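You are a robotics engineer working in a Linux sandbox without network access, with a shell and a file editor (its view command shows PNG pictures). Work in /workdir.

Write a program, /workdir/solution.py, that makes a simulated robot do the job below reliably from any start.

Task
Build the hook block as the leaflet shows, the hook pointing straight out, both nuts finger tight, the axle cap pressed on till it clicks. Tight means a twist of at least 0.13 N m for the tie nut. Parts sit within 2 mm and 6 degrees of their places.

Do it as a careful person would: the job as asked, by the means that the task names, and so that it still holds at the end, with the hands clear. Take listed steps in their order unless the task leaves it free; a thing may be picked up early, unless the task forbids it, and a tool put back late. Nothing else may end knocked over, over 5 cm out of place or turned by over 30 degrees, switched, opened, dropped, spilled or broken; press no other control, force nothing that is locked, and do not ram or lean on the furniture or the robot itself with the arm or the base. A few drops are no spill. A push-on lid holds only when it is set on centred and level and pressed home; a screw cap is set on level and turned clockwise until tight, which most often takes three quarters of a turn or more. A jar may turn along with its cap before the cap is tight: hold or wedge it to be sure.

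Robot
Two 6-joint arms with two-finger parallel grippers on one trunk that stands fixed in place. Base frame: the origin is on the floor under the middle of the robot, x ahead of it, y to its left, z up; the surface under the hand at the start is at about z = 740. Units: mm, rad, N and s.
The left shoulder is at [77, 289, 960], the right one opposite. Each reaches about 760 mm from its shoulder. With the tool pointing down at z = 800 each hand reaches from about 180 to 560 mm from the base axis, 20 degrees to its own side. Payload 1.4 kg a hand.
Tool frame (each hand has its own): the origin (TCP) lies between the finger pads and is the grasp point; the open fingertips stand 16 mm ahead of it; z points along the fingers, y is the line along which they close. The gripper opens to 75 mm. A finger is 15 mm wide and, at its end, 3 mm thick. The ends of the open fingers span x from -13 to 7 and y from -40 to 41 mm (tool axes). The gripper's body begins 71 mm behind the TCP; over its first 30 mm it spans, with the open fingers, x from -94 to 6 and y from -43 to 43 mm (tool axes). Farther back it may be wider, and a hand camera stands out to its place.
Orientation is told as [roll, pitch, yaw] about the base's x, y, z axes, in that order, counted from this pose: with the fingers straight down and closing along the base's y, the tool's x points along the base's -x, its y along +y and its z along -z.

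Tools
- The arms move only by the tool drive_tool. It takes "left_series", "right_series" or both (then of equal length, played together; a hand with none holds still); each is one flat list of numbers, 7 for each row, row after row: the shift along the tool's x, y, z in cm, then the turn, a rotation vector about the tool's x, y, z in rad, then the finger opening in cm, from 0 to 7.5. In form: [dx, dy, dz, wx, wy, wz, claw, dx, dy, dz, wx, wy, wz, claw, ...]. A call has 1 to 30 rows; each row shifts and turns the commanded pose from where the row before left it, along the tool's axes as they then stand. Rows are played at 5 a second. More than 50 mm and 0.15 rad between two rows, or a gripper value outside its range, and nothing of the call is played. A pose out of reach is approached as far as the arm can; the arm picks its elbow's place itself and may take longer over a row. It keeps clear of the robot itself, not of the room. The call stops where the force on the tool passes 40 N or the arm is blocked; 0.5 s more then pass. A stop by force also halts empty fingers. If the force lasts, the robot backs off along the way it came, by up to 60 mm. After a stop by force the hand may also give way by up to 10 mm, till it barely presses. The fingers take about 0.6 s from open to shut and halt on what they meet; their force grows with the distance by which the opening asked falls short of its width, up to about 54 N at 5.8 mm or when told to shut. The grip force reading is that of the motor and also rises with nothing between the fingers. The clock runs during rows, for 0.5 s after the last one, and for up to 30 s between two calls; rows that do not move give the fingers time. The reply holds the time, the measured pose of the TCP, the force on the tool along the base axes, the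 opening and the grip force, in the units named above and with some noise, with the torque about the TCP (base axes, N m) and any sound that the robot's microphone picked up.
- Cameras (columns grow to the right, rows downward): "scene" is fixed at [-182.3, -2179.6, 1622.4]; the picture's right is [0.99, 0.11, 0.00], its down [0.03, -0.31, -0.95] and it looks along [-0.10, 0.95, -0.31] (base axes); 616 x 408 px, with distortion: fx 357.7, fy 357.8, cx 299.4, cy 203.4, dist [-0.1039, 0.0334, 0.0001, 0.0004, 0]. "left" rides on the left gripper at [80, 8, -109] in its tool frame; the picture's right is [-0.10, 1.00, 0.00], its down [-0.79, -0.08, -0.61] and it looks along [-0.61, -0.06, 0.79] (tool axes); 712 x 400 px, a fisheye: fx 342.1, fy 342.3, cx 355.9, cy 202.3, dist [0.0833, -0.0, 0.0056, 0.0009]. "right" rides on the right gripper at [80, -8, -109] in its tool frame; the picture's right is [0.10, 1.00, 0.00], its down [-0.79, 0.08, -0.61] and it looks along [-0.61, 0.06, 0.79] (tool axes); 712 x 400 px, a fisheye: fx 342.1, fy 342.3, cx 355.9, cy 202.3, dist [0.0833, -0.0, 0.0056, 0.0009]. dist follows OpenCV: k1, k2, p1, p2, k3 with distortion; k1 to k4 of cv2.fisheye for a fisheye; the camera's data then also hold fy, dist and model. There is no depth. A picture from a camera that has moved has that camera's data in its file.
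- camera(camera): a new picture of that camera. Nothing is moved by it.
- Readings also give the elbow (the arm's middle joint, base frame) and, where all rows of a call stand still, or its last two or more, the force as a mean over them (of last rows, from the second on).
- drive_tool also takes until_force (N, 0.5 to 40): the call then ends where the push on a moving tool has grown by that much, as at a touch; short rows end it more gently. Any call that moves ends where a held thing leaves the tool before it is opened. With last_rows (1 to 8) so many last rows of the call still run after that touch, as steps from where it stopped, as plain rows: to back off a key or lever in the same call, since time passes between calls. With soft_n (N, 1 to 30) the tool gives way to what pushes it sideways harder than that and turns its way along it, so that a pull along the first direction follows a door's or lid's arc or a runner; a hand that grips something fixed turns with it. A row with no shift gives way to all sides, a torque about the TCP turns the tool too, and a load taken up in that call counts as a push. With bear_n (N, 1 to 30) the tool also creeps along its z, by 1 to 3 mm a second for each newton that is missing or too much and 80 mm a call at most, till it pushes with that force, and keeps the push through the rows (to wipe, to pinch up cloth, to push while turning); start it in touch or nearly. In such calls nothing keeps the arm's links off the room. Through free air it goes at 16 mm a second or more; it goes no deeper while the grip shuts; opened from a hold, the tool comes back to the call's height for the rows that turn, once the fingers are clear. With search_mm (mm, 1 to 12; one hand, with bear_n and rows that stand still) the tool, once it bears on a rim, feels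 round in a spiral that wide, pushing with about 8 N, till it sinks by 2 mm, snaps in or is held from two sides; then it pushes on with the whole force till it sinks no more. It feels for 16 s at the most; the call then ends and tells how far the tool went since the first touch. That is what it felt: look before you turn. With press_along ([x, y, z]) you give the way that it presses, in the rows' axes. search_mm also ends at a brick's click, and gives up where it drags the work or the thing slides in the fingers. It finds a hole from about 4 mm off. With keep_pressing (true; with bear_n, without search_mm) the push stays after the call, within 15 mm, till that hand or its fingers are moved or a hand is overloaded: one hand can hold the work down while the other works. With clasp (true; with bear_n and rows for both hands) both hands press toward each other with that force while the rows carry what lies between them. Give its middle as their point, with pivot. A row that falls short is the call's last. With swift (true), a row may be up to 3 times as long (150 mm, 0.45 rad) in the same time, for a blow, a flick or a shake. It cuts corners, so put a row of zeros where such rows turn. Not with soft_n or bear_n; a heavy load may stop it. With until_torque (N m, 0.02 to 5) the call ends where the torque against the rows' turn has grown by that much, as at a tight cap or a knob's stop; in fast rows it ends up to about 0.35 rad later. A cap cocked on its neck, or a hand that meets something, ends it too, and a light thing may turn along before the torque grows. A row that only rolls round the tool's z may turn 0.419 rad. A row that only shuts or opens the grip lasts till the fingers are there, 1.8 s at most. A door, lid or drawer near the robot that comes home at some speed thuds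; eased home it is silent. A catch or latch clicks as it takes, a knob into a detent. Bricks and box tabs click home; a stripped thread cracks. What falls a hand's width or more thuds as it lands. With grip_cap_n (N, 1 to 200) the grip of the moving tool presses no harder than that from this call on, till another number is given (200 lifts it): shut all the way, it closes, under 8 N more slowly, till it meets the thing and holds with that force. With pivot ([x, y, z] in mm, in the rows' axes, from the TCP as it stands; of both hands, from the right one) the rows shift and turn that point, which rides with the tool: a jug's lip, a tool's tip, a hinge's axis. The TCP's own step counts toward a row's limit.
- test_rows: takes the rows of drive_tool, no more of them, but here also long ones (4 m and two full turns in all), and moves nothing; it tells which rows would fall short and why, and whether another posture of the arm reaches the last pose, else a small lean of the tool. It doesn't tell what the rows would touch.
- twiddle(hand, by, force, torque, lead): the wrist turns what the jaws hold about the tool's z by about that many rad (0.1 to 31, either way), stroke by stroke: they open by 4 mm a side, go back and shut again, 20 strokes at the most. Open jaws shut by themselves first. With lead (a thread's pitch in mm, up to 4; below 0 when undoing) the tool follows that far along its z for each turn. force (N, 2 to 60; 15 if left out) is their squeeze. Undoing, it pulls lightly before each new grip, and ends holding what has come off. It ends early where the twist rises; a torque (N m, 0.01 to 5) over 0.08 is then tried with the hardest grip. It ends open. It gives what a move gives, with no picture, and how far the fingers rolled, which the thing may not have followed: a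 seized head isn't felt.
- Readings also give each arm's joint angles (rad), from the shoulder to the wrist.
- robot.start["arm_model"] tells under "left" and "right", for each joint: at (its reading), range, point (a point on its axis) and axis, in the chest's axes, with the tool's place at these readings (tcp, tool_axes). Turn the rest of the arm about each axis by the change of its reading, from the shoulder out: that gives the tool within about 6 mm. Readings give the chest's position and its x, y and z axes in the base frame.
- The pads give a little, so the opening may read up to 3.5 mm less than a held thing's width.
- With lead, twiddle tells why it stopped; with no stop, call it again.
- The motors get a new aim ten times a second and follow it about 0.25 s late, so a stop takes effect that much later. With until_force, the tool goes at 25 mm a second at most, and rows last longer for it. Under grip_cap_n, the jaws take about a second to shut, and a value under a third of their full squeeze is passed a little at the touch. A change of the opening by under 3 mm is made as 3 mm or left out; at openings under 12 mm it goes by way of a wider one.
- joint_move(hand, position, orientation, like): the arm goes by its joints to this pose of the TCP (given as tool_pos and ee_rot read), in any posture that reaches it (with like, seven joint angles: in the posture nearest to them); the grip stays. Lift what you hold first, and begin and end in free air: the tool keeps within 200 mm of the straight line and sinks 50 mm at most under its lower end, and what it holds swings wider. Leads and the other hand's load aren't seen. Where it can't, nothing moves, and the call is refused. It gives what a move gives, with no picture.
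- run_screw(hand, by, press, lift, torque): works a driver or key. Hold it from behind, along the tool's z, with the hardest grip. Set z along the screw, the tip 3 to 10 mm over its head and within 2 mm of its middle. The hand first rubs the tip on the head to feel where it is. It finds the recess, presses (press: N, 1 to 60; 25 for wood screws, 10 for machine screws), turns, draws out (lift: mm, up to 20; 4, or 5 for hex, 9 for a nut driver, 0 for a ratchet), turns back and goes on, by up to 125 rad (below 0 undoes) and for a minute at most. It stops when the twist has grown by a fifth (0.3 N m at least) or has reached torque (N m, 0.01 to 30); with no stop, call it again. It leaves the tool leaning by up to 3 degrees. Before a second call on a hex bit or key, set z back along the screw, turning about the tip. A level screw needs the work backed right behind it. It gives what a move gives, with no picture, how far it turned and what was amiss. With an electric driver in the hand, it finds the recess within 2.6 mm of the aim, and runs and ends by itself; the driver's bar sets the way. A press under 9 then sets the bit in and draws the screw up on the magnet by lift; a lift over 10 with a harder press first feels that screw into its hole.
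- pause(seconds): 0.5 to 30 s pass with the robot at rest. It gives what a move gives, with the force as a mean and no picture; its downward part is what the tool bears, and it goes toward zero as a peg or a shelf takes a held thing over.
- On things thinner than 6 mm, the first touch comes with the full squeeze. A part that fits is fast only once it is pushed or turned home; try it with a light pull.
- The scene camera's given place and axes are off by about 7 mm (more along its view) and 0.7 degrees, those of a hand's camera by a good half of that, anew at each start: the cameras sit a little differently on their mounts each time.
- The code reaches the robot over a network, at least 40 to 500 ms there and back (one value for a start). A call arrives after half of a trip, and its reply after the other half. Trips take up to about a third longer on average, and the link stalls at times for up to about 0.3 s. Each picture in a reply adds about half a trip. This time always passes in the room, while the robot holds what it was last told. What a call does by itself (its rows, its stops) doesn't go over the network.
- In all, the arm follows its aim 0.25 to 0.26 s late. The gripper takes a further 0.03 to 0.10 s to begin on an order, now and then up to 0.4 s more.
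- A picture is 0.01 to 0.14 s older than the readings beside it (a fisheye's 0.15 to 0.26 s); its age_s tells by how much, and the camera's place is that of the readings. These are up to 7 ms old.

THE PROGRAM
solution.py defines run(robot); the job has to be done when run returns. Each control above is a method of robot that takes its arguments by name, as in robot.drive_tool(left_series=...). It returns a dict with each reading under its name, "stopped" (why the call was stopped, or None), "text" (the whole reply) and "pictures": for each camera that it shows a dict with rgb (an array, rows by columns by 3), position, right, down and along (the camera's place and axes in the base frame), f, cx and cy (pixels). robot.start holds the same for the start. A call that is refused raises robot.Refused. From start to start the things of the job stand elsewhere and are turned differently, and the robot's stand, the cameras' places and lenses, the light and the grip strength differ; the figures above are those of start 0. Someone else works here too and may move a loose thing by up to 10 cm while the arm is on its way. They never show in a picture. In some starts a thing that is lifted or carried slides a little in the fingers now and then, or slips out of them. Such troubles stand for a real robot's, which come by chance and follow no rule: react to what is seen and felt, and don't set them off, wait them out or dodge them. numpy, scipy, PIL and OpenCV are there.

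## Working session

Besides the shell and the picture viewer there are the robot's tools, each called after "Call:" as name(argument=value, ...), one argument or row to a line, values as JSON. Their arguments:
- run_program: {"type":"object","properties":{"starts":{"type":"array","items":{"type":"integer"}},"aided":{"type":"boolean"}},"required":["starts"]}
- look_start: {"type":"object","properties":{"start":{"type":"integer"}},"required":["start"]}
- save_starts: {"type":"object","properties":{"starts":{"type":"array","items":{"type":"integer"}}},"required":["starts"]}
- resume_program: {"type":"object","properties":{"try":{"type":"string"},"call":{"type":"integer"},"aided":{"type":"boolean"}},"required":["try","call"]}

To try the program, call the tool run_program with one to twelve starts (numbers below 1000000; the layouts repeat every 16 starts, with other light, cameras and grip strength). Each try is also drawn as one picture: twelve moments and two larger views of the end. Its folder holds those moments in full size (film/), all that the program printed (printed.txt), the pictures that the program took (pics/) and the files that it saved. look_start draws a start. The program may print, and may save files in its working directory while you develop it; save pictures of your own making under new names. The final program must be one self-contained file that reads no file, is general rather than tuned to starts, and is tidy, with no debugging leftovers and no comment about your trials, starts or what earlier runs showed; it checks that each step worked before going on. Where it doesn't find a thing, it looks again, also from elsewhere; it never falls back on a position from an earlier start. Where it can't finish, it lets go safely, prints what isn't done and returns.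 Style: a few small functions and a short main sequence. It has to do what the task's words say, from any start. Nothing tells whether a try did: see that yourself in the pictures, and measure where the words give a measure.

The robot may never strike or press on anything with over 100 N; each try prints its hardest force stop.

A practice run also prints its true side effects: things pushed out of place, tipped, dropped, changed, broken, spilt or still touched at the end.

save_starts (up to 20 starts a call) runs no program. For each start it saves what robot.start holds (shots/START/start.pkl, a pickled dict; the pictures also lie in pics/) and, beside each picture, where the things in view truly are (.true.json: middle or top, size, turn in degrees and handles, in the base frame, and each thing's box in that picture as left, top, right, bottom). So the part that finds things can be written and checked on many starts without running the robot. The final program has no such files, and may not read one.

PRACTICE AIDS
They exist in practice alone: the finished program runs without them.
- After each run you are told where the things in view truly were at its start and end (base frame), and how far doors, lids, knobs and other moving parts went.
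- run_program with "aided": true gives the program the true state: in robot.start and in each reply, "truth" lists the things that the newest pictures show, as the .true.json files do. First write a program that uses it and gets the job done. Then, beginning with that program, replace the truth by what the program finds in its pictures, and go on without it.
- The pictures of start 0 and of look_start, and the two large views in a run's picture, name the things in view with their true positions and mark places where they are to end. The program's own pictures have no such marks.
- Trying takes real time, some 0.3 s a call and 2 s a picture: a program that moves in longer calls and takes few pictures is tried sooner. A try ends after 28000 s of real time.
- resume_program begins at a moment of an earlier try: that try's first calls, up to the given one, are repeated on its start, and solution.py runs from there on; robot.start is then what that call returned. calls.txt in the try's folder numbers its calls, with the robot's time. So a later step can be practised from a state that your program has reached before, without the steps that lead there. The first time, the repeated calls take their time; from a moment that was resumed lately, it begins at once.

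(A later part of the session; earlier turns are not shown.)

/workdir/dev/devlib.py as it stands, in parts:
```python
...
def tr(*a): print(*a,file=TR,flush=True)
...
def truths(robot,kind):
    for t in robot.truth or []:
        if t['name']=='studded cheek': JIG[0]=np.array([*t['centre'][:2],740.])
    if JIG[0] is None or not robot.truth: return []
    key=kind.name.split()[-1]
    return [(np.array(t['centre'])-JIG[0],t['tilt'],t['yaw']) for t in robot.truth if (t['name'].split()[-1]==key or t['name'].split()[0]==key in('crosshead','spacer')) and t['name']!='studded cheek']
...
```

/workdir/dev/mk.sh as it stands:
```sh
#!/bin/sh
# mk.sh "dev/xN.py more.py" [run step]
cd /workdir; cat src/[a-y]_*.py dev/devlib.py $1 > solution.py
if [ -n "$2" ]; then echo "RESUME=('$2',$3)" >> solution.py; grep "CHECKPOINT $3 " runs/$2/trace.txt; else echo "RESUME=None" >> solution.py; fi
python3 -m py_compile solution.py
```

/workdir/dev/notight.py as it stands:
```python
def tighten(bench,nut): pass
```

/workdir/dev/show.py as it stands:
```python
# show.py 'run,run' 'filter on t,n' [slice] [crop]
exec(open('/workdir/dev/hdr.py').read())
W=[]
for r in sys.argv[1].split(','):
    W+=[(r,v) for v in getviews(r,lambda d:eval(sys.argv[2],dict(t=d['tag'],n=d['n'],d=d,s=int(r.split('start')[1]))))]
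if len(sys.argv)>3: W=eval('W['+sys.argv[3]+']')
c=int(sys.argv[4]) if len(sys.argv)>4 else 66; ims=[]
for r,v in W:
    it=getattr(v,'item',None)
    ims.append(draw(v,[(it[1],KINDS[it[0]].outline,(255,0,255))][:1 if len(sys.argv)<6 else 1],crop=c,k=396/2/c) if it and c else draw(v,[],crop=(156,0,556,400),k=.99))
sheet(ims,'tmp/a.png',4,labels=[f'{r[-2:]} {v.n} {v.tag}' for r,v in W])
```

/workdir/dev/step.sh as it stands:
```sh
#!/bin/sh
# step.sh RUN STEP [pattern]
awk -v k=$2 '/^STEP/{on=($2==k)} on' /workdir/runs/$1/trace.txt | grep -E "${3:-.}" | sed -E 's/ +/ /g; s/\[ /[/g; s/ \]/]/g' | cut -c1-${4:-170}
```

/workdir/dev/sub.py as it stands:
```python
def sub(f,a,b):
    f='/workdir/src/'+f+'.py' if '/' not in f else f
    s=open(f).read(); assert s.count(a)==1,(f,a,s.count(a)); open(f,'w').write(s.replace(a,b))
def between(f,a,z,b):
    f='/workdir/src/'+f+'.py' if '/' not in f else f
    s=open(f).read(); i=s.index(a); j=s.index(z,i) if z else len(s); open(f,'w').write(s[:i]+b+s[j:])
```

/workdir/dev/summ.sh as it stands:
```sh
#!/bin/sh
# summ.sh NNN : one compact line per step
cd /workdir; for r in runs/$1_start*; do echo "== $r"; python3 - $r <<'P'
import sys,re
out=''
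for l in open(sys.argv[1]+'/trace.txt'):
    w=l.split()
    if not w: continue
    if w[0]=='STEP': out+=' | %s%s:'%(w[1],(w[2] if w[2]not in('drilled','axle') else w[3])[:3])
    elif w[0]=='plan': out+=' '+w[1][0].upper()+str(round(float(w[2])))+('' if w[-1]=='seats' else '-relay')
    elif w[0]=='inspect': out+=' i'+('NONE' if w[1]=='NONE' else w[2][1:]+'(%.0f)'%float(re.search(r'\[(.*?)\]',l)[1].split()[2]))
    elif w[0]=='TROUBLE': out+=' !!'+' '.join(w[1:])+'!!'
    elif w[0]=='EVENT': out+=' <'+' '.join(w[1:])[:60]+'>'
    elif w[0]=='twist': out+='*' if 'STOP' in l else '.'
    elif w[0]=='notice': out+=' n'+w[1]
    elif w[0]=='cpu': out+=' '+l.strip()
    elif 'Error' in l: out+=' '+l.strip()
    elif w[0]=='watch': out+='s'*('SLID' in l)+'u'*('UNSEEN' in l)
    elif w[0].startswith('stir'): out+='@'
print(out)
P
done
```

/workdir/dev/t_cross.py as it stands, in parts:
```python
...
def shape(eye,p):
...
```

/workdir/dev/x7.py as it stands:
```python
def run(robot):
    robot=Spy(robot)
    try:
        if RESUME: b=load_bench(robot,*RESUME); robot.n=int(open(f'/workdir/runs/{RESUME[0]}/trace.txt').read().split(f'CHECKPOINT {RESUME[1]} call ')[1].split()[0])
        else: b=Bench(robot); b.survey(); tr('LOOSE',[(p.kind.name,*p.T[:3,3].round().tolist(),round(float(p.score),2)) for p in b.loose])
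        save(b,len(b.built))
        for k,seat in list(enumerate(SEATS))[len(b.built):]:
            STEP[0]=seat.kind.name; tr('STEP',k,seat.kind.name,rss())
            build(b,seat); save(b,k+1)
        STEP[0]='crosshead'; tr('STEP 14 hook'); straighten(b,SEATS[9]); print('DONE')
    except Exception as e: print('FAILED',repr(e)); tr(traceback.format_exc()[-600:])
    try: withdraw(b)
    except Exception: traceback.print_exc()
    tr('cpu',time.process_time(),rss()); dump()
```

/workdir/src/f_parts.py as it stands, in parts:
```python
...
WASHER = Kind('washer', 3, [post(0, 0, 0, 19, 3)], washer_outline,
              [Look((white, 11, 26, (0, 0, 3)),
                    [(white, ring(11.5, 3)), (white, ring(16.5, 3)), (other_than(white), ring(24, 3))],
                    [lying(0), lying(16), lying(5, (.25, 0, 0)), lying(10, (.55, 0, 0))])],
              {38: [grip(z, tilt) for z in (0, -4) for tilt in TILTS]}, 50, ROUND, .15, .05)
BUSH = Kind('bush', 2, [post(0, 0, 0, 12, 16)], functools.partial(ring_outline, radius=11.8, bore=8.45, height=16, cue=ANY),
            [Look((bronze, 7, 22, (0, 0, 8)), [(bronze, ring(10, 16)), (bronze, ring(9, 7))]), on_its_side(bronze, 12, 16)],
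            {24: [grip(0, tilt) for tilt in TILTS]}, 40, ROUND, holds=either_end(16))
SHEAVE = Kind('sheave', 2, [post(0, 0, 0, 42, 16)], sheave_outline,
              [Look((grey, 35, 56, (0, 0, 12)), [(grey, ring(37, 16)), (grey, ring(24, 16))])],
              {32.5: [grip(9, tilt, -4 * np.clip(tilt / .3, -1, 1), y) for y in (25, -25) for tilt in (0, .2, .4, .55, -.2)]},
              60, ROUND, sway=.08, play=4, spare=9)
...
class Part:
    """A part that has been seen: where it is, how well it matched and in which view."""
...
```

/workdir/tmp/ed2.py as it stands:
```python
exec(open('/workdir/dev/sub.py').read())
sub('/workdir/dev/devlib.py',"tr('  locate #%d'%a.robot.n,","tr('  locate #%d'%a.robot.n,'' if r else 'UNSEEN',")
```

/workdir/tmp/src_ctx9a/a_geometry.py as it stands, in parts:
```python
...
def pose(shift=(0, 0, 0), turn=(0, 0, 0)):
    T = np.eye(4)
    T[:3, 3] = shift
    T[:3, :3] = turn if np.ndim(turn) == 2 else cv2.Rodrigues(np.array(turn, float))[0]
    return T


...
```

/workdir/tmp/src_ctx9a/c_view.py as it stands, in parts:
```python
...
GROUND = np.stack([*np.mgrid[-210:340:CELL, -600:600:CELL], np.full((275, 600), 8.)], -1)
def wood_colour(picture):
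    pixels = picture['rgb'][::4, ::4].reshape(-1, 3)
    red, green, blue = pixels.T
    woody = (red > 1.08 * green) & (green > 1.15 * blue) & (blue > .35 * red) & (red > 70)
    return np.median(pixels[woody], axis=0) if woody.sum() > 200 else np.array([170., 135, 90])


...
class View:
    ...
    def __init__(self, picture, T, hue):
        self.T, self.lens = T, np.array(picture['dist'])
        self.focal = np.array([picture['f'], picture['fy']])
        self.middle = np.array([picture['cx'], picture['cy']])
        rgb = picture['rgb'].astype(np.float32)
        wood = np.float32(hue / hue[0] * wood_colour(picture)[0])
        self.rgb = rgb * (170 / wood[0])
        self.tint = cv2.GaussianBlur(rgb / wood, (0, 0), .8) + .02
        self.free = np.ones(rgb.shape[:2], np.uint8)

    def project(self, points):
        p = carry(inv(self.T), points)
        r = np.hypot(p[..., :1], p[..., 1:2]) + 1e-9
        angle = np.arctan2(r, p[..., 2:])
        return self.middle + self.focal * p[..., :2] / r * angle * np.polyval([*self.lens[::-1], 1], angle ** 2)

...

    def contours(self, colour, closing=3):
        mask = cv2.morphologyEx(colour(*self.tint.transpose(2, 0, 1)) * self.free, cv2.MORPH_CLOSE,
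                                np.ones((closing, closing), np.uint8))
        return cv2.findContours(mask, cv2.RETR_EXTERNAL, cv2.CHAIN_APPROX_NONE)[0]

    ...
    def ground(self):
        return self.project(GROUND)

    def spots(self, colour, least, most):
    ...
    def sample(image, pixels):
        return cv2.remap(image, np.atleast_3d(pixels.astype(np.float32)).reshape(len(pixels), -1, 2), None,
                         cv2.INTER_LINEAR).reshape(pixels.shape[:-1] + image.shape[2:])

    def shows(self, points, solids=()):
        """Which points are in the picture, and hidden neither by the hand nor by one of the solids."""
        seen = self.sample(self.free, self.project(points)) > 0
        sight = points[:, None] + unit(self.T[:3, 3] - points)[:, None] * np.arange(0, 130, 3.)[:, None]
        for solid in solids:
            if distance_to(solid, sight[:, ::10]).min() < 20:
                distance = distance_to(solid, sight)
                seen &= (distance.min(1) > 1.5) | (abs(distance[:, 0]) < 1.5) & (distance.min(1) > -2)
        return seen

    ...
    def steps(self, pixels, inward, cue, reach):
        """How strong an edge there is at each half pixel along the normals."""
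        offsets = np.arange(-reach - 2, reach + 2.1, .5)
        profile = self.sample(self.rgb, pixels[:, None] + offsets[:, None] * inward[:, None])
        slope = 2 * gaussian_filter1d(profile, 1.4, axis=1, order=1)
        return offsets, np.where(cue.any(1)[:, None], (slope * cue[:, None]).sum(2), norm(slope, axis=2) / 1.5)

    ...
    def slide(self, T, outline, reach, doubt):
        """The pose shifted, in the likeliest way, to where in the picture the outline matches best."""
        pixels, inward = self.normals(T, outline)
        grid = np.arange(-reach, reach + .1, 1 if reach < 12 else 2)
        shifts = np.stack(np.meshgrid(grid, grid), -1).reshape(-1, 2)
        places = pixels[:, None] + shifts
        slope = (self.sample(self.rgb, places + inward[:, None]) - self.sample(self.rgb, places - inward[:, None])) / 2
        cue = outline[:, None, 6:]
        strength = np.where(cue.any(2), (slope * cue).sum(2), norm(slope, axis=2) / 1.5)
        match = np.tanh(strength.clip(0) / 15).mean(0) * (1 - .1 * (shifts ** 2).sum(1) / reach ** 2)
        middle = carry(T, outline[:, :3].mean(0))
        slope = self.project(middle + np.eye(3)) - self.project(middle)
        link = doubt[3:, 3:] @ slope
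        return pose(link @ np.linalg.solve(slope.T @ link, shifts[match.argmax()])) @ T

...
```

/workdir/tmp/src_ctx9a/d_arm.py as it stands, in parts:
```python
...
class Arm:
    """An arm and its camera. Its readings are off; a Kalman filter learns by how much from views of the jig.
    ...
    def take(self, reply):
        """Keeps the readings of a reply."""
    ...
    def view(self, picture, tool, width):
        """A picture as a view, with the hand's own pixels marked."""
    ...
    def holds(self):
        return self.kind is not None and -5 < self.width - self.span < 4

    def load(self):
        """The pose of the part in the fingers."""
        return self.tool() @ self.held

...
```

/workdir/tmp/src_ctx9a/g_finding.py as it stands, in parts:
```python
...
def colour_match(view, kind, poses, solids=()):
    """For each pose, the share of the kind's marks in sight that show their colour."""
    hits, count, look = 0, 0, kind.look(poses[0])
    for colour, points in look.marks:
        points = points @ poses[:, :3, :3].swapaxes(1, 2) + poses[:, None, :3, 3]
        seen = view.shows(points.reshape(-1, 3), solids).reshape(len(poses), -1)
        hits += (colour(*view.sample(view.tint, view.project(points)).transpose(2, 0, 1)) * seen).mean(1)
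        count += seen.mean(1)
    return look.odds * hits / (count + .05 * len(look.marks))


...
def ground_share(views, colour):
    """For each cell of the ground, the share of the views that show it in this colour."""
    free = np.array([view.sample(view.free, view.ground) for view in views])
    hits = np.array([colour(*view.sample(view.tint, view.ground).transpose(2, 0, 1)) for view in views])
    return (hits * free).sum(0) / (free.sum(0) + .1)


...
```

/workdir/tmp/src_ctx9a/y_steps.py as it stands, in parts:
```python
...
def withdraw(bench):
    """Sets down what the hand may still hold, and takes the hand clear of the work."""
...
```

```bash
cd /workdir; ls -l --time-style=full-iso solution.py runs/040_start*/{bench_0.pkl,bench_14.pkl,film.png,trace.txt} | awk '{print $7,$9}'; sh dev/step.sh 040_start33 4 | head -8; sh dev/step.sh 040_start33 9;  sh dev/step.sh 040_start33 10; uptime
```

```text
02:42:26.119312354 runs/040_start33/bench_0.pkl
03:06:06.738626945 runs/040_start33/bench_14.pkl
00:00:00.000000000 runs/040_start33/film.png
03:06:14.951185122 runs/040_start33/trace.txt
02:42:23.563349756 runs/040_start47/bench_0.pkl
03:00:24.956580792 runs/040_start47/bench_14.pkl
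00:00:00.000000000 runs/040_start47/film.png
03:00:31.276580987 runs/040_start47/trace.txt
02:40:55.700713955 solution.py
STEP 4 bush ['331704', '331704']
 plan right 8.5 at [-171. 80. -0.] tilts 0.50 0.50 goal [0. 24. 46.] seats
 locate #185 UNSEEN [-171.1 79.6 -0.] true-est [0.1 -0.6 0.] tilt 0/0
TROUBLE the bush is no longer in its place
 notice 6 [('bush', -170.0, 80.0, -0.0, 0.53)]
 plan left 9.1 at [-170. 80. -0.] tilts 0.50 0.50 goal [0. 24. 67.] seats
 locate #201 [-170.8 79.7 -0.5] true-est [-0.1 -0.8 0.5] tilt 0/0
 locate #203 [-171.8 78.7 -1.3] true-est [0.9 0.2 1.3] tilt 0/1
STEP 9 crosshead ['336428', '336428']
 plan right 4.5 at [-107. -235. 8.] tilts 0.25 0.25 goal [0. -69. 8.] seats
 locate #401 [-109.7 -237.9 5.4] true-est [4.3 1.8 2.4] tilt 0/3
 locate #404 [-108.5 -238.5 5.5] true-est [3.3 2.2 2.1] tilt 0/3
 jaws0 #410 tip [-108. -242.3 32.4] load [-112.6 -231.2 11.1] F [1.6, -0.8, 0.4] w 32.1 
 took #411 0.35 off [0.9 -0. 0.1 -0.2 -0.4 -1.3] w 31.9 true-est [5.6 -1.7 27.6] tilt 2/2
 watch #414 jig 0.59 [2.2 -0.2 -0.2] at [-0.7 -86.7 36.8] lean [0.7 0.3] moved [0 1 -1 1 -1 0] true-est [0.2 1.6 2.] tilt 1/1
 press3 #416 tip [0.9 -88.8 38.3] load [0.4 -83.3 12.2] F [-3.2, -2.0, 1.8] w 31.9 
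 watch #417 jig 0.66 [0.7 -0.4 -0.3] at [1. -83.1 11.9] lean [-0. -1.3] moved [0 1 -1 2 0 0] true-est [0.6 1.7 4.] tilt 2/1
TROUBLE the crosshead lies badly in the fingers
 press3 #423 tip [0. -256.6 24.9] load [-0.1 -268.3 -0.5] F [-4.5, -1.1, -0.2] w 31.9 
 jaws46.0 #424 tip [1. -262.6 30.2] load [1.1 -275.5 5.4] F [1.4, -0.5, -0.5] w 45.8 
 plan right 5.6 at [-0. -267. 1.] tilts 0.45 0.20 goal [0. -69. 8.] seats
 locate #428 [-0.6 -269.1 2.2] true-est [1.5 2.5 -0.7] tilt 14/14
 locate #430 [-0.6 -269.1 2.7] true-est [1.4 2.6 -1.2] tilt 14/14
 jaws0 #436 tip [1.4 -250.1 24.5] load [-0.2 -263.6 0.] F [-1.0, -0.2, 2.8] w 31.9 
 took #437 0.50 off [0.2 -0.3 -0.2 1.1 -0.6 -1.1] w 31.9 true-est [0.5 1.8 25.] tilt 14/15
 watch #441 jig 0.71 [0.7 -1.1 -0.3] at [-0.5 -87.3 38.4] lean [0.3 -0.6] moved [0 -1 0 0 0 0] true-est [-0.1 1.5 -3.] tilt 2/1
 press3 #444 tip [0.6 -97.4 44.] load [1.1 -85.5 18.2] F [1.2, 0.4, 2.0] w 31.9 
 watch #445 jig 0.69 [-0.2 0.7 0.2] at [1.1 -83.9 18.8] lean [-0.7 -0.8] moved [1 -2 0 -1 0 0] true-est [0.2 1.2 -3.2] tilt 2/1
 watch #448 jig 0.74 [0.1 -0.5 -0.2] at [2.1 -67.7 38.3] lean [0.3 -1.4] moved [0 -3 0 -2 0 2] SLID true-est [0.9 0.4 -0.3] tilt 1/1
 watch #453 jig 0.72 [-0.2 0.6 -0.3] at [-1.4 -69.7 18.5] lean [0.1 -0.1] moved [0 -3 0 -2 0 2] true-est [1. 0.7 -0.4] tilt 0/0
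 watch #455 jig 0.70 [0. 0. 0.2] at [0.1 -69. 20.] lean [0. 0.] moved [0 -3 0 -2 0 2] true-est [0.7 0. -0.] tilt 1/0
 stir0.7 #456 tip [-0.3 -81.3 41.2] load [-0. -68.2 13.] F [0.4, -0.4, -5.7] w 31.9 
 shift[0 0 -4] #457 tip [-0. -81.9 37.8] load [0.4 -68.9 9.5] F [-1.7, -2.2, -2.7] w 31.9 
 watch #458 jig 0.73 [-0. -0.1 -0.1] at [0.1 -69. 9.4] lean [0.2 0.4] moved [0 -3 0 -2 0 2] true-est [0.6 0.8 0.3] tilt 1/0
 shift[0. 0. -0.9] #459 tip [-0.3 -81.6 37.6] load [-0.1 -68.6 9.3] F [-0.8, -1.9, -1.6] w 31.9 
 press3 #460 tip [-1. -81.2 37.1] load [-0.8 -68.1 8.9] F [-1.3, -2.0, 2.6] w 31.9 
 jaws46.0 #461 tip [0.7 -81.1 37.2] load [0.9 -68. 9.] F [-2.4, -1.6, 1.7] w 45.8 
 inspect #464 0.66 [0. -0. 0.8] lean [-0.3 -0.2] yaw 0.4 true-est [0.8 0. 0.5] tilt 0/0
CHECKPOINT 10 call 464
STEP 10 drilled cheek ['390156', '348956']
 plan right 3.8 at [93. -264. 16.] tilts 0.00 0.00 goal [0. 0. 58.] seats
 locate #466 [92.5 -263. 15.8] true-est [1.5 -1. 0.2] tilt 0/1
 locate #468 [92.6 -263.2 15.6] true-est [1.3 -0.9 0.4] tilt 0/1
 jaws0 #471 tip [92. -265.8 16.6] load [94.9 -257.7 -13.3] F [0.0, 0.4, 1.0] w 53.7 
 took #472 0.72 off [-0.2 -0.2 0. -0.3 -0.2 1.2] w 53.7 true-est [-0.7 2.2 23.6] tilt 1/1
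EVENT #474 None stopped in row 17 (right hand): the held thing left the tool; the comm
TROUBLE the arm was stopped on its way
 inspect NONE
 notice 6 [('drilled cheek', 102.0, -6.0, 0.0, 0.52)]
 plan left 4.5 at [102. -6. 0.] tilts 0.40 0.40 goal [0. 0. 68.] seats
 locate #496 [101.6 -8. 2.1] true-est [0.4 1.1 1.9] tilt 176/1
 locate #498 [102.4 -7.5 2.8] true-est [-0.5 0.5 1.2] tilt 176/2
 press3 #504 tip [105.2 -11.5 1.3] load [103.3 -8.3 -22.] F [-3.6, 1.6, 5.2] w 74.8 
 jaws0 #505 tip [107.1 -11.8 0.8] load [105.4 -8.5 -22.5] F [0.8, -0.5, 5.2] w 53.7 
 took #506 0.48 off [1. -0.4 -0.4 -2.1 -0.4 0.6] w 53.7 true-est [-9.3 11.5 22.5] tilt 174/2
 watch #509 jig 0.01 [0. 0. 0.] at [-0.1 2. 105.6] lean [1.5 0.3] moved [1 0 -1 0 0 0] true-est [1. 6. 3.4] tilt 177/2
 watch #514 jig 0.32 [0. 0. 0.] at [-0.5 1.4 85.] lean [0.4 -0.2] moved [2 0 0 0 0 0] true-est [-0.5 4.6 3.] tilt 178/0
 watch #519 jig 0.01 [0. 0. 0.] at [-0.5 -0.2 87.7] lean [-0.3 0.] moved [1 0 -1 0 0 0] true-est [0.5 6.2 3.3] tilt 178/0
 stir0.7 #520 tip [1. -3.6 81.9] load [0.5 -1.9 80.8] F [-2.0, 3.3, -1.1] w 53.7 
 shift[0 0 -4] #521 tip [1.3 -5.2 81.1] load [0.8 -3.6 80.] F [0.6, 1.2, 3.5] w 53.7 
 watch #522 jig 0.00 [0. 0. 0.] at [0.8 -3.5 79.9] lean [-0.2 0.7] moved [2 0 -1 0 0 0] true-est [1.2 6.5 4.1] tilt 179/1
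 stir1.3 #523 tip [2.8 -5.8 80.9] load [2.2 -4.2 79.7] F [1.0, -0.8, 2.3] w 53.7 
 shift[0 0 -2] #524 tip [2.5 -5.8 80.4] load [2. -4.2 79.2] F [2.6, -2.1, 5.9] w 53.7 
 watch #525 jig 0.00 [0. 0. 0.] at [2. -4.2 79.] lean [-0.5 1.5] moved [1 0 -1 0 0 0] true-est [1.1 5.1 4.] tilt 180/2
 watch #528 jig 0.01 [0. 0. 0.] at [-0.5 0.2 104.4] lean [-1. -1.] moved [1 1 -1 3 0 -4] SLID true-est [0.5 1.9 0.6] tilt 178/1
 watch #533 jig 0.08 [0. 0. 0.] at [0.3 -1.5 87.2] lean [0. 0.] moved [1 1 -1 3 0 -4] true-est [-0.3 1.5 -0.2] tilt 179/0
 watch #538 jig 0.00 [0. 0. 0.] at [2.1 -1.3 85.6] lean [0.2 -0.1] moved [1 1 -1 3 0 -4] true-est [-1.1 0.3 0.4] tilt 178/0
 watch #543 jig 0.07 [0. 0. 0.] at [-1.3 0.2 85.5] lean [-0.4 0.] moved [1 1 0 3 0 -4] true-est [0.4 1.8 -0.5] tilt 179/0
 watch #548 jig 0.29 [0. 0. 0.] at [0.1 0.2 86.] lean [0.1 0.1] moved [1 1 0 3 0 -4] true-est [-1.2 0.8 -0.] tilt 178/0
 stir0.7 #549 tip [0.2 -6.9 77.9] load [-0.1 -0.7 79.5] F [3.2, -2.4, -5.8] w 53.7 
 shift[0 0 -4] #550 tip [-0.1 -7.4 74.7] load [-0.4 -1.2 76.3] F [-0.6, 0.1, -4.2] w 53.7 
 watch #551 jig 0.83 [0.2 0.9 -0.6] at [-0.1 -0.1 75.5] lean [0.3 -0.1] moved [1 1 -1 3 0 -5] true-est [-0.9 0.2 0.5] tilt 178/0
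 shift[0. 0. -7.5] #552 tip [1.2 -6.5 66.3] load [0.9 -0.3 68.] F [-1.3, 1.2, -3.8] w 53.7 
 jaws74 #553 tip [3.4 -9.5 68.5] load [3.1 -3.3 70.1] F [0.7, -0.1, -0.4] w 73.7 
 inspect #556 0.46 [0. 0.1 -0.6] lean [0.5 0.2] yaw -0.2 true-est [0. 0. 0.] tilt 180/0
CHECKPOINT 11 call 556
 03:08:06 up 17:34,  0 users,  load average: 0.05, 0.06, 0.20
```

```bash
cd /workdir; for r in runs/036* runs/033* runs/030* runs/025*; do echo $r $(ls -l --time-style=full-iso $r/bench_0.pkl $r/trace.txt | awk '{print substr($7,1,8)}') $(tail -1 $r/calls.txt | cut -c1-40); done; nproc; free -g | head -2
```

```text
runs/036_start32 01:45:10 02:06:08 599 1202.5 s drive_tool
runs/036_start33 01:45:33 02:08:57 872 1528.9 s drive_tool
runs/036_start36 01:45:40 02:11:50 706 1413.4 s drive_tool
runs/036_start37 01:45:28 02:06:56 621 1327.8 s drive_tool
runs/036_start38 01:45:26 02:01:46 517 1145.4 s drive_tool
runs/036_start39 01:45:15 02:07:35 605 1162.5 s drive_tool
runs/033_start11 20:21:53 21:33:05 917 1878.8 s drive_tool
runs/033_start2 20:22:11 21:46:58 958 2036.5 s drive_tool
runs/033_start3 20:22:25 20:36:15 334 671.2 s camera
runs/033_start4 20:22:29 21:42:35 803 1760.0 s camera
runs/033_start7 20:22:09 20:44:47 424 832.4 s drive_tool
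runs/033_start8 20:22:02 20:48:52 380 809.4 s camera
runs/030_start1 19:14:36 19:24:28 315 784.6 s drive_tool
runs/030_start10 19:14:21 19:17:22 122 275.0 s drive_tool
runs/030_start11 19:14:06 19:41:06 495 906.4 s camera
runs/030_start13 19:14:34 19:43:22 718 1548.2 s camera
runs/030_start5 19:14:24 19:22:29 272 632.0 s camera
runs/030_start7 19:14:07 19:37:43 699 1275.6 s camera
runs/025_start0 17:59:34 18:37:54 809 1662.7 s camera
runs/025_start1 17:48:57 38 90.7 s camera
runs/025_start10 17:49:21
runs/025_start13 17:49:00
runs/025_start15 17:49:00
runs/025_start5 17:48:59
runs/025_start7 17:49:21
runs/025_start9 17:59:35 18:32:41 788 1517.2 s camera
2
               total        used        free      shared  buff/cache   available
Mem:               3           0           3           0           0           3ls: cannot access 'runs/025_start1/bench_0.pkl': No such file or directory
ls: cannot access 'runs/025_start10/bench_0.pkl': No such file or directory
tail: cannot open 'runs/025_start10/calls.txt' for reading: No such file or directory
ls: cannot access 'runs/025_start13/bench_0.pkl': No such file or directory
tail: cannot open 'runs/025_start13/calls.txt' for reading: No such file or directory
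ls: cannot access 'runs/025_start15/bench_0.pkl': No such file or directory
tail: cannot open 'runs/025_start15/calls.txt' for reading: No such file or directory
ls: cannot access 'runs/025_start5/bench_0.pkl': No such file or directory
tail: cannot open 'runs/025_start5/calls.txt' for reading: No such file or directory
ls: cannot access 'runs/025_start7/bench_0.pkl': No such file or directory
tail: cannot open 'runs/025_start7/calls.txt' for reading: No such file or directory
```

```bash
cd /workdir; grep -n "\.tint\|\.rgb" src/*.py dev/hdr.py dev/show.py dev/t_det.py dev/devlib.py | cut -c1-170; cat > tmp/ed3.py <<'E'
exec(open('/workdir/dev/sub.py').read())
between('c_view',"        rgb = picture['rgb'].astype(np.float32)","\n    def project",
"""        self.rgb, self.soft = picture['rgb'], cv2.GaussianBlur(picture['rgb'], (0, 0), .8)
        self.wood = np.float32(hue / hue[0] * wood_colour(picture)[0])
        self.free = np.ones(self.rgb.shape[:2], np.uint8)
""")
sub('c_view',"""    def contours(self, colour, closing=3):
        mask = cv2.morphologyEx(colour(*self.tint.transpose(2, 0, 1)) * self.free, cv2.MORPH_CLOSE,
                                np.ones((closing, closing), np.uint8))
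""","""    def has(self, colour, pixels=None):
        \"\"\"Which of some pixels, or of all, show a colour.\"\"\"
        rgb = self.soft if pixels is None else self.sample(self.soft, pixels)
        return colour(*np.moveaxis(rgb / self.wood + .02, -1, 0))

    def contours(self, colour, closing=3):
        mask = cv2.morphologyEx(self.has(colour) * self.free, cv2.MORPH_CLOSE, np.ones((closing, closing), np.uint8))
""")
sub('c_view',"        return self.project(GROUND)\n","        return np.float32(self.project(GROUND))\n")
sub('c_view',"""    def shows(self, points""","""    def colours(self, pixels):
        return self.sample(self.rgb, pixels) * (170 / self.wood[0])

    def shows(self, points""")
sub('c_view',"profile = self.sample(self.rgb, pixels[:, None] + offsets[:, None] * inward[:, None])","profile = self.colours(pixels[:, None] + offsets[:, None] * inward[:, None])")
sub('c_view',"(self.sample(self.rgb, places + inward[:, None]) - self.sample(self.rgb, places - inward[:, None])) / 2","(self.colours(places + inward[:, None]) - self.colours(places - inward[:, None])) / 2")
sub('g_finding',"(colour(*view.sample(view.tint, view.project(points)).transpose(2, 0, 1)) * seen)","(view.has(colour, view.project(points)) * seen)")
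sub('g_finding',"colour(*view.sample(view.tint, view.ground).transpose(2, 0, 1)) for view","view.has(colour, view.ground) for view")
E
cat dev/t_det.py; python3 dev/t_det.py "range(1,17)" > tmp/det_before.txt; python3 tmp/ed3.py; python3 dev/t_det.py "range(1,17)" > tmp/det_after.txt; cut -c1-220 tmp/det_before.txt; echo; cut -c1-220 tmp/det_after.txt
```

```text
src/c_view.py:57:        self.rgb = rgb * (170 / wood[0])
src/c_view.py:58:        self.tint = cv2.GaussianBlur(rgb / wood, (0, 0), .8) + .02
src/c_view.py:81:        mask = cv2.morphologyEx(colour(*self.tint.transpose(2, 0, 1)) * self.free, cv2.MORPH_CLOSE,
src/c_view.py:123:        profile = self.sample(self.rgb, pixels[:, None] + offsets[:, None] * inward[:, None])
src/c_view.py:144:        slope = (self.sample(self.rgb, places + inward[:, None]) - self.sample(self.rgb, places - inward[:, None])) / 2
src/g_finding.py:9:        hits += (colour(*view.sample(view.tint, view.project(points)).transpose(2, 0, 1)) * seen).mean(1)
src/g_finding.py:78:    hits = np.array([colour(*view.sample(view.tint, view.ground).transpose(2, 0, 1)) for view in views])
dev/hdr.py:9:    im=(255*(view.rgb.clip(0,255)/255)**gamma).astype('u1'); pts=[]
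exec(open('/workdir/dev/hdr.py').read()); exec(open('dev/data.py').read())
NAME={k:k.name.split()[-1] for k in KINDS}
from multiprocessing import Pool
def one(s):
    V,T,J=dataset(s); t0=time.process_time(); out=[]
    L=find_leaflet(V); P=find_parts(V,JIG_SOLIDS+L); R=find_rests(V,JIG_SOLIDS+L+[x for p in P for x in p.solids()])
    for k in KINDS:
        S=[p for p in P if p.kind is k]; tr=[t for t in T if t['name']==NAME[k]]
        cen=lambda p:carry(p.T,(-1.8,-40,28) if k is CROSSHEAD else (0,0,k.bodies[0][4]/2)); o=NAME[k][:2]+':'
        for t in tr:
            near=[p for p in S if norm((cen(p)-t['at'])[:2])<14]
            if not near: o+=' MISS'+str(t['at']); continue
            p=near[0]; S.remove(p); e=cen(p)-t['at']; tilt=np.degrees(np.arccos(p.T[2,2]))
            o+=' %d'%(100*p.score)+(' e%s'%e.round() if norm(e)>4 else '')+(' t%d/%d'%(tilt,t['tilt']) if abs(tilt-t['tilt'])>5 else '')
        o+=''.join(' F%d@%d,%d'%(100*p.score,*p.T[:2,3]) for p in S); out.append(o)
    t=([t for t in T if t['name']=='leaflet']+[dict(yaw=-90,at=np.zeros(3))])[0]; yaw=np.radians(t['yaw']+90); f=t['at']-spin(yaw)[:3,0]*96.5
    out.append('\n     leaf '+(str((inv(pose(f*(1,1,0))@spin(yaw))@L[0][0]@pose((-60,0,0)))[:2,3].round())+' %.0fdeg w%d'%(np.degrees(np.arctan2(-L[0][0][0,1],L[0][0][1,1])-yaw),L[0][2]) if L else 'MISS'))
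    out.append('rests '+' '.join('(%d,%d %dx%d)'%(*r[0][:2,3],2*r[2],2*r[1]) for r in R)+' true '+' '.join('(%d,%d %d)'%(*t['at'][:2],t['size'][0]) for t in T if 'rest' in t['name'] and 'cheek' not in t['name']))
    return '%d '%s+' '.join(out)+' cpu %.0f'%(time.process_time()-t0)
cv2.setNumThreads(1)
for o in Pool(2).imap(one,eval(sys.argv[1])): print(o,flush=True)
1 wa: 80 79 80 bu: 68 57 sh: 76 76 sp: 71 71 cr: 55 ch: 77 F53@0,0 F36@109,-216 nu: 69 71 ca: 74 
     leaf [-1.  4.] -0deg w210 rests (-105,-239 90x56) (60,267 192x50) true (-104,-244 90) (63,268 200) cpu 18
2 wa: 80 78 80 bu: 61 51 sh: 73 75 sp: 69 71 F37@39,76 cr: 60 ch: 66 F42@-1,0 nu: 70 74 ca: 70 
     leaf [345.  11.] 6deg w210 rests (-18,-259 86x56) (150,225 199x52) true (-15,-261 90) (153,227 200) cpu 16
3 wa: 81 81 71 F33@238,-70 bu: 59 64 sh: 73 77 sp: 66 67 cr: 65 ch: 69 F46@-2,0 nu: 66 67 ca: 64 
     leaf [-4.  4.] -0deg w210 rests (-17,-260 84x54) (81,267 195x49) true (-15,-261 90) (85,269 200) cpu 16
4 wa: 79 80 79 bu: 56 55 sh: 77 78 sp: MISS[188.  82.  21.] 74 cr: 54 ch: 75 F50@-1,0 F39@87,-281 nu: 69 72 ca: 75 
     leaf [-3.  2.] -0deg w210 rests (-19,-258 92x58) (83,268 196x50) true (-15,-261 90) (85,269 200) cpu 18
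5 wa: 80 75 80 bu: MISS[-154.  165.    8.] 65 sh: 79 80 sp: 71 75 cr: 62 ch: 79 F49@-1,0 nu: 63 68 ca: 70 
     leaf [-4.  2.] 1deg w210 rests (-18,-258 88x56) (81,322 197x50) true (-15,-261 90) (84,323 200) cpu 17
6 wa: 80 80 79 bu: 57 56 sh: 80 75 sp: 71 70 cr: 68 ch: 69 F43@-1,0 nu: 69 72 ca: 66 
     leaf [-2.  3.] -0deg w210 rests (-17,-258 88x58) (82,268 192x48) true (-15,-261 90) (85,269 200) cpu 17
7 wa: 78 79 77 bu: 58 66 sh: 75 76 sp: 68 72 cr: 62 ch: 77 F52@-1,0 F41@121,-281 nu: 73 64 ca: 72 
     leaf [-2. -2.] 1deg w213 rests (-17,-259 86x58) (79,272 195x51) true (-15,-261 90) (83,273 200) cpu 17
8 wa: 79 79 78 F42@-36,228 bu: 60 61 sh: 78 78 sp: 75 69 cr: 67 ch: 74 F50@-2,1 F36@102,-286 nu: 73 69 F36@-31,239 ca: 76 
     leaf [-3.  3.] -0deg w210 rests (-19,-257 94x58) (83,268 196x50) true (-15,-261 90) (85,269 200) cpu 18
9 wa: 79 79 80 bu: 52 53 sh: 77 77 sp: 71 77 F35@40,33 cr: 44 ch: 67 F49@-1,1 nu: 74 72 ca: 71 F33@83,180 
     leaf [-1. -2.] 2deg w212 rests (-18,-260 88x56) (81,276 177x49) true (-15,-261 90) (85,269 200) cpu 17
10 wa: 80 77 75 bu: 59 64 sh: 75 68 sp: 76 74 cr: 49 ch: 73 F51@-1,0 F49@71,-248 nu: 71 67 ca: 69 
     leaf [-3.  3.] -0deg w210 rests (-40,-256 64x59) (82,270 192x48) true (-39,-273 90) (85,269 200) cpu 16
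11 wa: 79 77 79 bu: 58 52 sh: 70 75 sp: 74 73 cr: 67 ch: 77 F46@105,-228 F42@-2,1 nu: 63 68 ca: 73 
     leaf [329. -54.] -7deg w210 rests (-18,-259 86x56) (82,270 196x48) true (-15,-261 90) (85,269 200) cpu 17
12 wa: 78 e[ 5.  3. -1.] 77 80 bu: 67 59 sh: 74 78 sp: 74 70 cr: 62 ch: 75 F44@-2,0 nu: 68 76 ca: 74 
     leaf [-3.  4.] -1deg w210 rests (-20,-258 88x60) (81,269 195x49) true (-15,-261 90) (85,269 200) cpu 18
13 wa: 78 74 78 bu: 47 51 sh: 65 77 sp: 69 65 cr: 63 ch: 65 F46@-2,0 nu: 58 69 ca: 65 
     leaf [-6.  2.] -0deg w211 rests (-19,-258 88x54) (82,269 198x48) true (-15,-261 90) (85,269 200) cpu 16
14 wa: 79 80 78 bu: 66 45 sh: 75 70 sp: 73 77 cr: 65 ch: 79 F45@-2,0 F36@129,-182 nu: 71 70 ca: 72 
     leaf [-4.  4.] -0deg w210 rests (-19,-257 94x58) (82,268 197x47) true (-15,-261 90) (85,269 200) cpu 17
15 wa: 79 80 79 bu: 54 66 sh: 77 76 sp: 73 76 cr: 46 ch: 56 nu: 70 71 ca: 69 
     leaf [344. -50.] 3deg w210 rests (-17,-261 86x58) (68,233 197x50) true (-15,-261 90) (72,233 200) cpu 13
16 wa: 79 80 72 bu: 51 58 sh: 75 67 sp: 76 76 cr: 61 ch: 69 F45@-1,1 nu: 72 69 ca: 70 
     leaf [-3.  3.] -1deg w210 rests (-17,-259 86x58) (83,269 197x49) true (-15,-261 90) (85,269 200) cpu 15

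1 wa: 80 79 80 bu: 67 59 sh: 76 76 sp: 72 71 cr: 55 ch: 77 F53@0,0 F36@109,-216 nu: 70 71 ca: 74 
     leaf [-1.  5.] -0deg w210 rests (-105,-239 90x56) (60,267 193x50) true (-104,-244 90) (63,268 200) cpu 18
2 wa: 80 78 80 bu: 62 51 sh: 73 75 sp: 69 71 F37@39,76 cr: 60 ch: 66 F42@-1,0 nu: 70 74 ca: 70 
     leaf [345.  11.] 6deg w210 rests (-18,-259 86x56) (150,225 199x51) true (-15,-261 90) (153,227 200) cpu 16
3 wa: 81 81 71 F33@238,-71 bu: 60 63 sh: 73 77 sp: 66 67 cr: 65 ch: 69 F46@-2,0 nu: 67 67 ca: 64 
     leaf [-4.  4.] -0deg w210 rests (-17,-260 84x54) (81,267 195x49) true (-15,-261 90) (85,269 200) cpu 16
4 wa: 79 80 79 bu: 56 56 sh: 77 78 sp: MISS[188.  82.  21.] 74 cr: 54 ch: 75 F50@-2,0 F39@87,-281 nu: 69 72 ca: 75 
     leaf [-3.  2.] -0deg w210 rests (-19,-258 92x58) (83,268 196x50) true (-15,-261 90) (85,269 200) cpu 18
5 wa: 80 75 80 bu: MISS[-154.  165.    8.] 64 sh: 79 80 sp: 71 75 cr: 62 ch: 79 F49@-1,0 nu: 64 68 ca: 70 
     leaf [-4.  2.] 1deg w210 rests (-18,-258 88x56) (81,322 197x50) true (-15,-261 90) (84,323 200) cpu 19
6 wa: 80 80 79 bu: 57 55 sh: 80 75 sp: 71 70 cr: 68 ch: 69 F43@-1,0 nu: 69 72 ca: 66 
     leaf [-2.  3.] -0deg w210 rests (-17,-258 88x58) (82,268 192x48) true (-15,-261 90) (85,269 200) cpu 18
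7 wa: 78 79 77 bu: 58 66 sh: 75 76 sp: 68 72 cr: 62 ch: 77 F52@-1,0 F41@121,-281 nu: 73 64 ca: 72 
     leaf [-2. -2.] 1deg w213 rests (-17,-260 88x58) (79,272 195x51) true (-15,-261 90) (83,273 200) cpu 18
8 wa: 79 79 78 F41@-37,228 bu: 60 60 sh: 78 78 sp: 75 69 cr: 66 ch: 74 F49@-2,1 F35@102,-286 nu: 73 69 F36@-31,239 ca: 75 
     leaf [-3.  3.] -0deg w210 rests (-20,-257 94x56) (83,268 196x50) true (-15,-261 90) (85,269 200) cpu 19
9 wa: 79 79 80 bu: 53 53 sh: 77 77 sp: 71 77 F35@40,33 cr: 44 ch: 67 F48@-1,1 nu: 74 72 ca: 71 F33@83,180 
     leaf [-1. -2.] 2deg w212 rests (-18,-260 88x56) (81,276 177x49) true (-15,-261 90) (85,269 200) cpu 18
10 wa: 80 77 75 bu: 59 64 sh: 75 68 sp: 76 74 cr: 49 ch: 73 F51@-1,0 F49@71,-248 nu: 71 67 ca: 69 
     leaf [-3.  3.] -0deg w210 rests (-40,-256 64x59) (82,270 192x48) true (-39,-273 90) (85,269 200) cpu 17
11 wa: 79 77 79 bu: 58 52 sh: 70 75 sp: 74 73 cr: 67 ch: 77 F45@105,-228 F41@-2,1 nu: 63 68 ca: 73 
     leaf [329. -54.] -7deg w210 rests (-18,-259 86x56) (82,269 195x47) true (-15,-261 90) (85,269 200) cpu 18
12 wa: 78 e[ 5.  3. -1.] 77 80 bu: 67 59 sh: 74 78 sp: 74 70 cr: 62 ch: 75 F44@-2,0 nu: 68 76 ca: 74 
     leaf [-3.  4.] -1deg w210 rests (-20,-258 88x60) (81,269 195x49) true (-15,-261 90) (85,269 200) cpu 19
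13 wa: 78 74 78 bu: 47 50 sh: 65 77 sp: 69 66 cr: 63 ch: 65 F46@-2,0 nu: 58 69 ca: 65 
     leaf [-6.  3.] -0deg w210 rests (-19,-258 88x54) (82,269 198x48) true (-15,-261 90) (85,269 200) cpu 18
14 wa: 79 80 78 bu: 66 45 sh: 75 71 sp: 73 77 cr: 64 ch: 79 F45@-2,0 F36@129,-182 nu: 71 70 ca: 72 
     leaf [-4.  4.] -0deg w210 rests (-19,-257 94x58) (82,268 197x47) true (-15,-261 90) (85,269 200) cpu 19
15 wa: 79 80 79 bu: 54 67 sh: 77 76 sp: 73 76 cr: 46 ch: 56 nu: 70 72 ca: 69 
     leaf [344. -50.] 3deg w210 rests (-17,-261 86x58) (68,233 197x50) true (-15,-261 90) (72,233 200) cpu 14
16 wa: 79 80 72 bu: 53 58 sh: 75 67 sp: 76 76 cr: 61 ch: 69 F45@-1,1 nu: 72 69 ca: 70 
     leaf [-3.  3.] -0deg w210 rests (-17,-259 86x58) (83,269 197x49) true (-15,-261 90) (85,269 200) cpu 17
```

```bash
cd /workdir; cat > dev/inject.py <<'E'
# dev: drops parts on purpose
INJ=dict(left=None,rng=None,bench=None)
ODDS={'washer':.25,'bush':.4,'sheave':.35,'spacer':.5,'crosshead':.6,'drilled cheek':.6,'nut':.5,'axle cap':.7}
def scene(robot):
    return [(t['name'],tuple(t['centre']),t['tilt'],t['yaw']) for t in robot.camera(camera='scene')['truth']]
_build=build
def build(bench,seat):
    r=bench.busy.robot
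    if INJ['rng'] is None: INJ['rng']=np.random.default_rng([int(abs(x)*10) for x in r.start['left_tool_pos']]+[SEED])
    INJ['left']=int(INJ['rng'].integers(8,55)) if INJ['rng'].random()<ODDS[seat.kind.name] else None
    try: _build(bench,seat)
    except Trouble as e:
        print('FAILED',seat.kind.name,e); tr('EVENT GAVE UP'); INJ['left']=None; INJ['fails']=INJ.get('fails',0)+1
        if INJ['fails']>1 or seat.kind in (WASHER,BUSH,SHEAVE) and seat.z<50: raise
        withdraw(bench); bench.built.append(Part(seat.kind,seat.pose()))
_drive=Arm.drive
def _d(self,goals,pace=32,rest=2,**options):
    if INJ['left'] is None or self.kind is None or not self.holds() or options or not len(goals): return _drive(self,goals,pace,rest,**options)
    real=self.robot; key=self.side+'_series'; arm=self
    class R:
        def __getattr__(s,n): return getattr(real,n)
        def drive_tool(s,**kw):
            rows=np.reshape(kw[key],(-1,7)).copy()
            if INJ['left'] is None or INJ['left']>=len(rows):
                if INJ['left'] is not None: INJ['left']-=len(rows)
                return real.drive_tool(**kw)
            k=INJ['left']; INJ['left']=None; before=scene(real); rows=rows[:k+2]; rows[k:,6]=min(7.5,arm.span/10+.8)
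            rep=real.drive_tool(**{key:rows.ravel().tolist()}); rep=dict(real.drive_tool(**{key:[0.]*21}),stopped='the held thing left the tool (injected)')
            arm.take(rep); real.pause(seconds=2); after=scene(real); truths(real,arm.kind); J=JIG[0] if JIG[0] is not None else 0
            new=[t for t in after if not any(t[0]==u[0] and norm(np.subtract(t[1],u[1]))<3 for u in before)]
            tr('EVENT DROP',arm.kind.name,'from',arm.load()[:3,3].round().astype(int).tolist(),'->',[(t[0].split()[-1],*(np.array(t[1])-J).round().astype(int).tolist(),'t%d'%t[2]) for t in new])
            return rep
    self.robot=R()
    try: return _drive(self,goals,pace,rest,**options)
    finally: self.robot=real
Arm.drive=_d
SEED=1
E
sed -i "s/out+=' <'+' '.join(w\[1:\])\[:60\]+'>'/out+=' <'+re.sub(r\"[', ]+\",' ',' '.join(w[1:])).replace('None stopped in ','')[:110 if 'DROP' in l else 22]+'>'/" dev/summ.sh; sh dev/summ.sh 040 | cut -c1-600; sh dev/mk.sh "dev/x7.py dev/notight.py dev/inject.py"; (while sleep 10; do free -m | awk 'NR==2{print $3}'; done > tmp/mem.txt &)
```

```text
== runs/040_start33
 | 0was: L9@ i.78(-1) | 1bus: L6@ i.51(-1) | 2she: L6@ i.49(1) | 3was: L5@ i.74(-0) | 4bus: R8 !!the bush is no longer in its place!! n6 L9s@ i.41(-1) | 5she: L5@ i.55(-0) | 6was: L5@ i.78(-1) | 7spa: L4@@s@ i.51(-0) | 8spa: R5s@ i.48(-2) | 9cro: R4 !!the crosshead lies badly in the fingers!! R6s@ i.66(1) | 10che: R4 <#474 row 17 (right han> !!the arm was stopped on its way!! iNONE n6 L4@@s@ i.46(-1) | 11nut: L6@ i.57(-1) | 12nut: R9@ i.53(-1) | 13cap: R5@ i.68(-1) <#661 snap None> | 14hoo: i.66(-0) cpu 100.17657441 ['390156', '332064']
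== runs/040_start47
 | 0was: R4@ i.76(-1) | 1bus: R5@ i.57(-1) | 2she: R6@ i.50(-0) | 3was: L6@ i.79(-1) | 4bus: R9@@ i.53(-2) | 5she: L7@ i.53(11) i.52(-0) | 6was: L7@ i.76(-1) | 7spa: R5@ i.44(-0) | 8spa: R7@ i.56(-1) | 9cro: R4s@ i.70(0) | 10che: R4@ i.41(-1) | 11nut: R5@ i.55(-0) | 12nut: R14@ i.52(-1) | 13cap: R9@ i.73(-1) <#478 snap None> | 14hoo: i.67(-0) cpu 73.511434372 ['334080', '334080']
```

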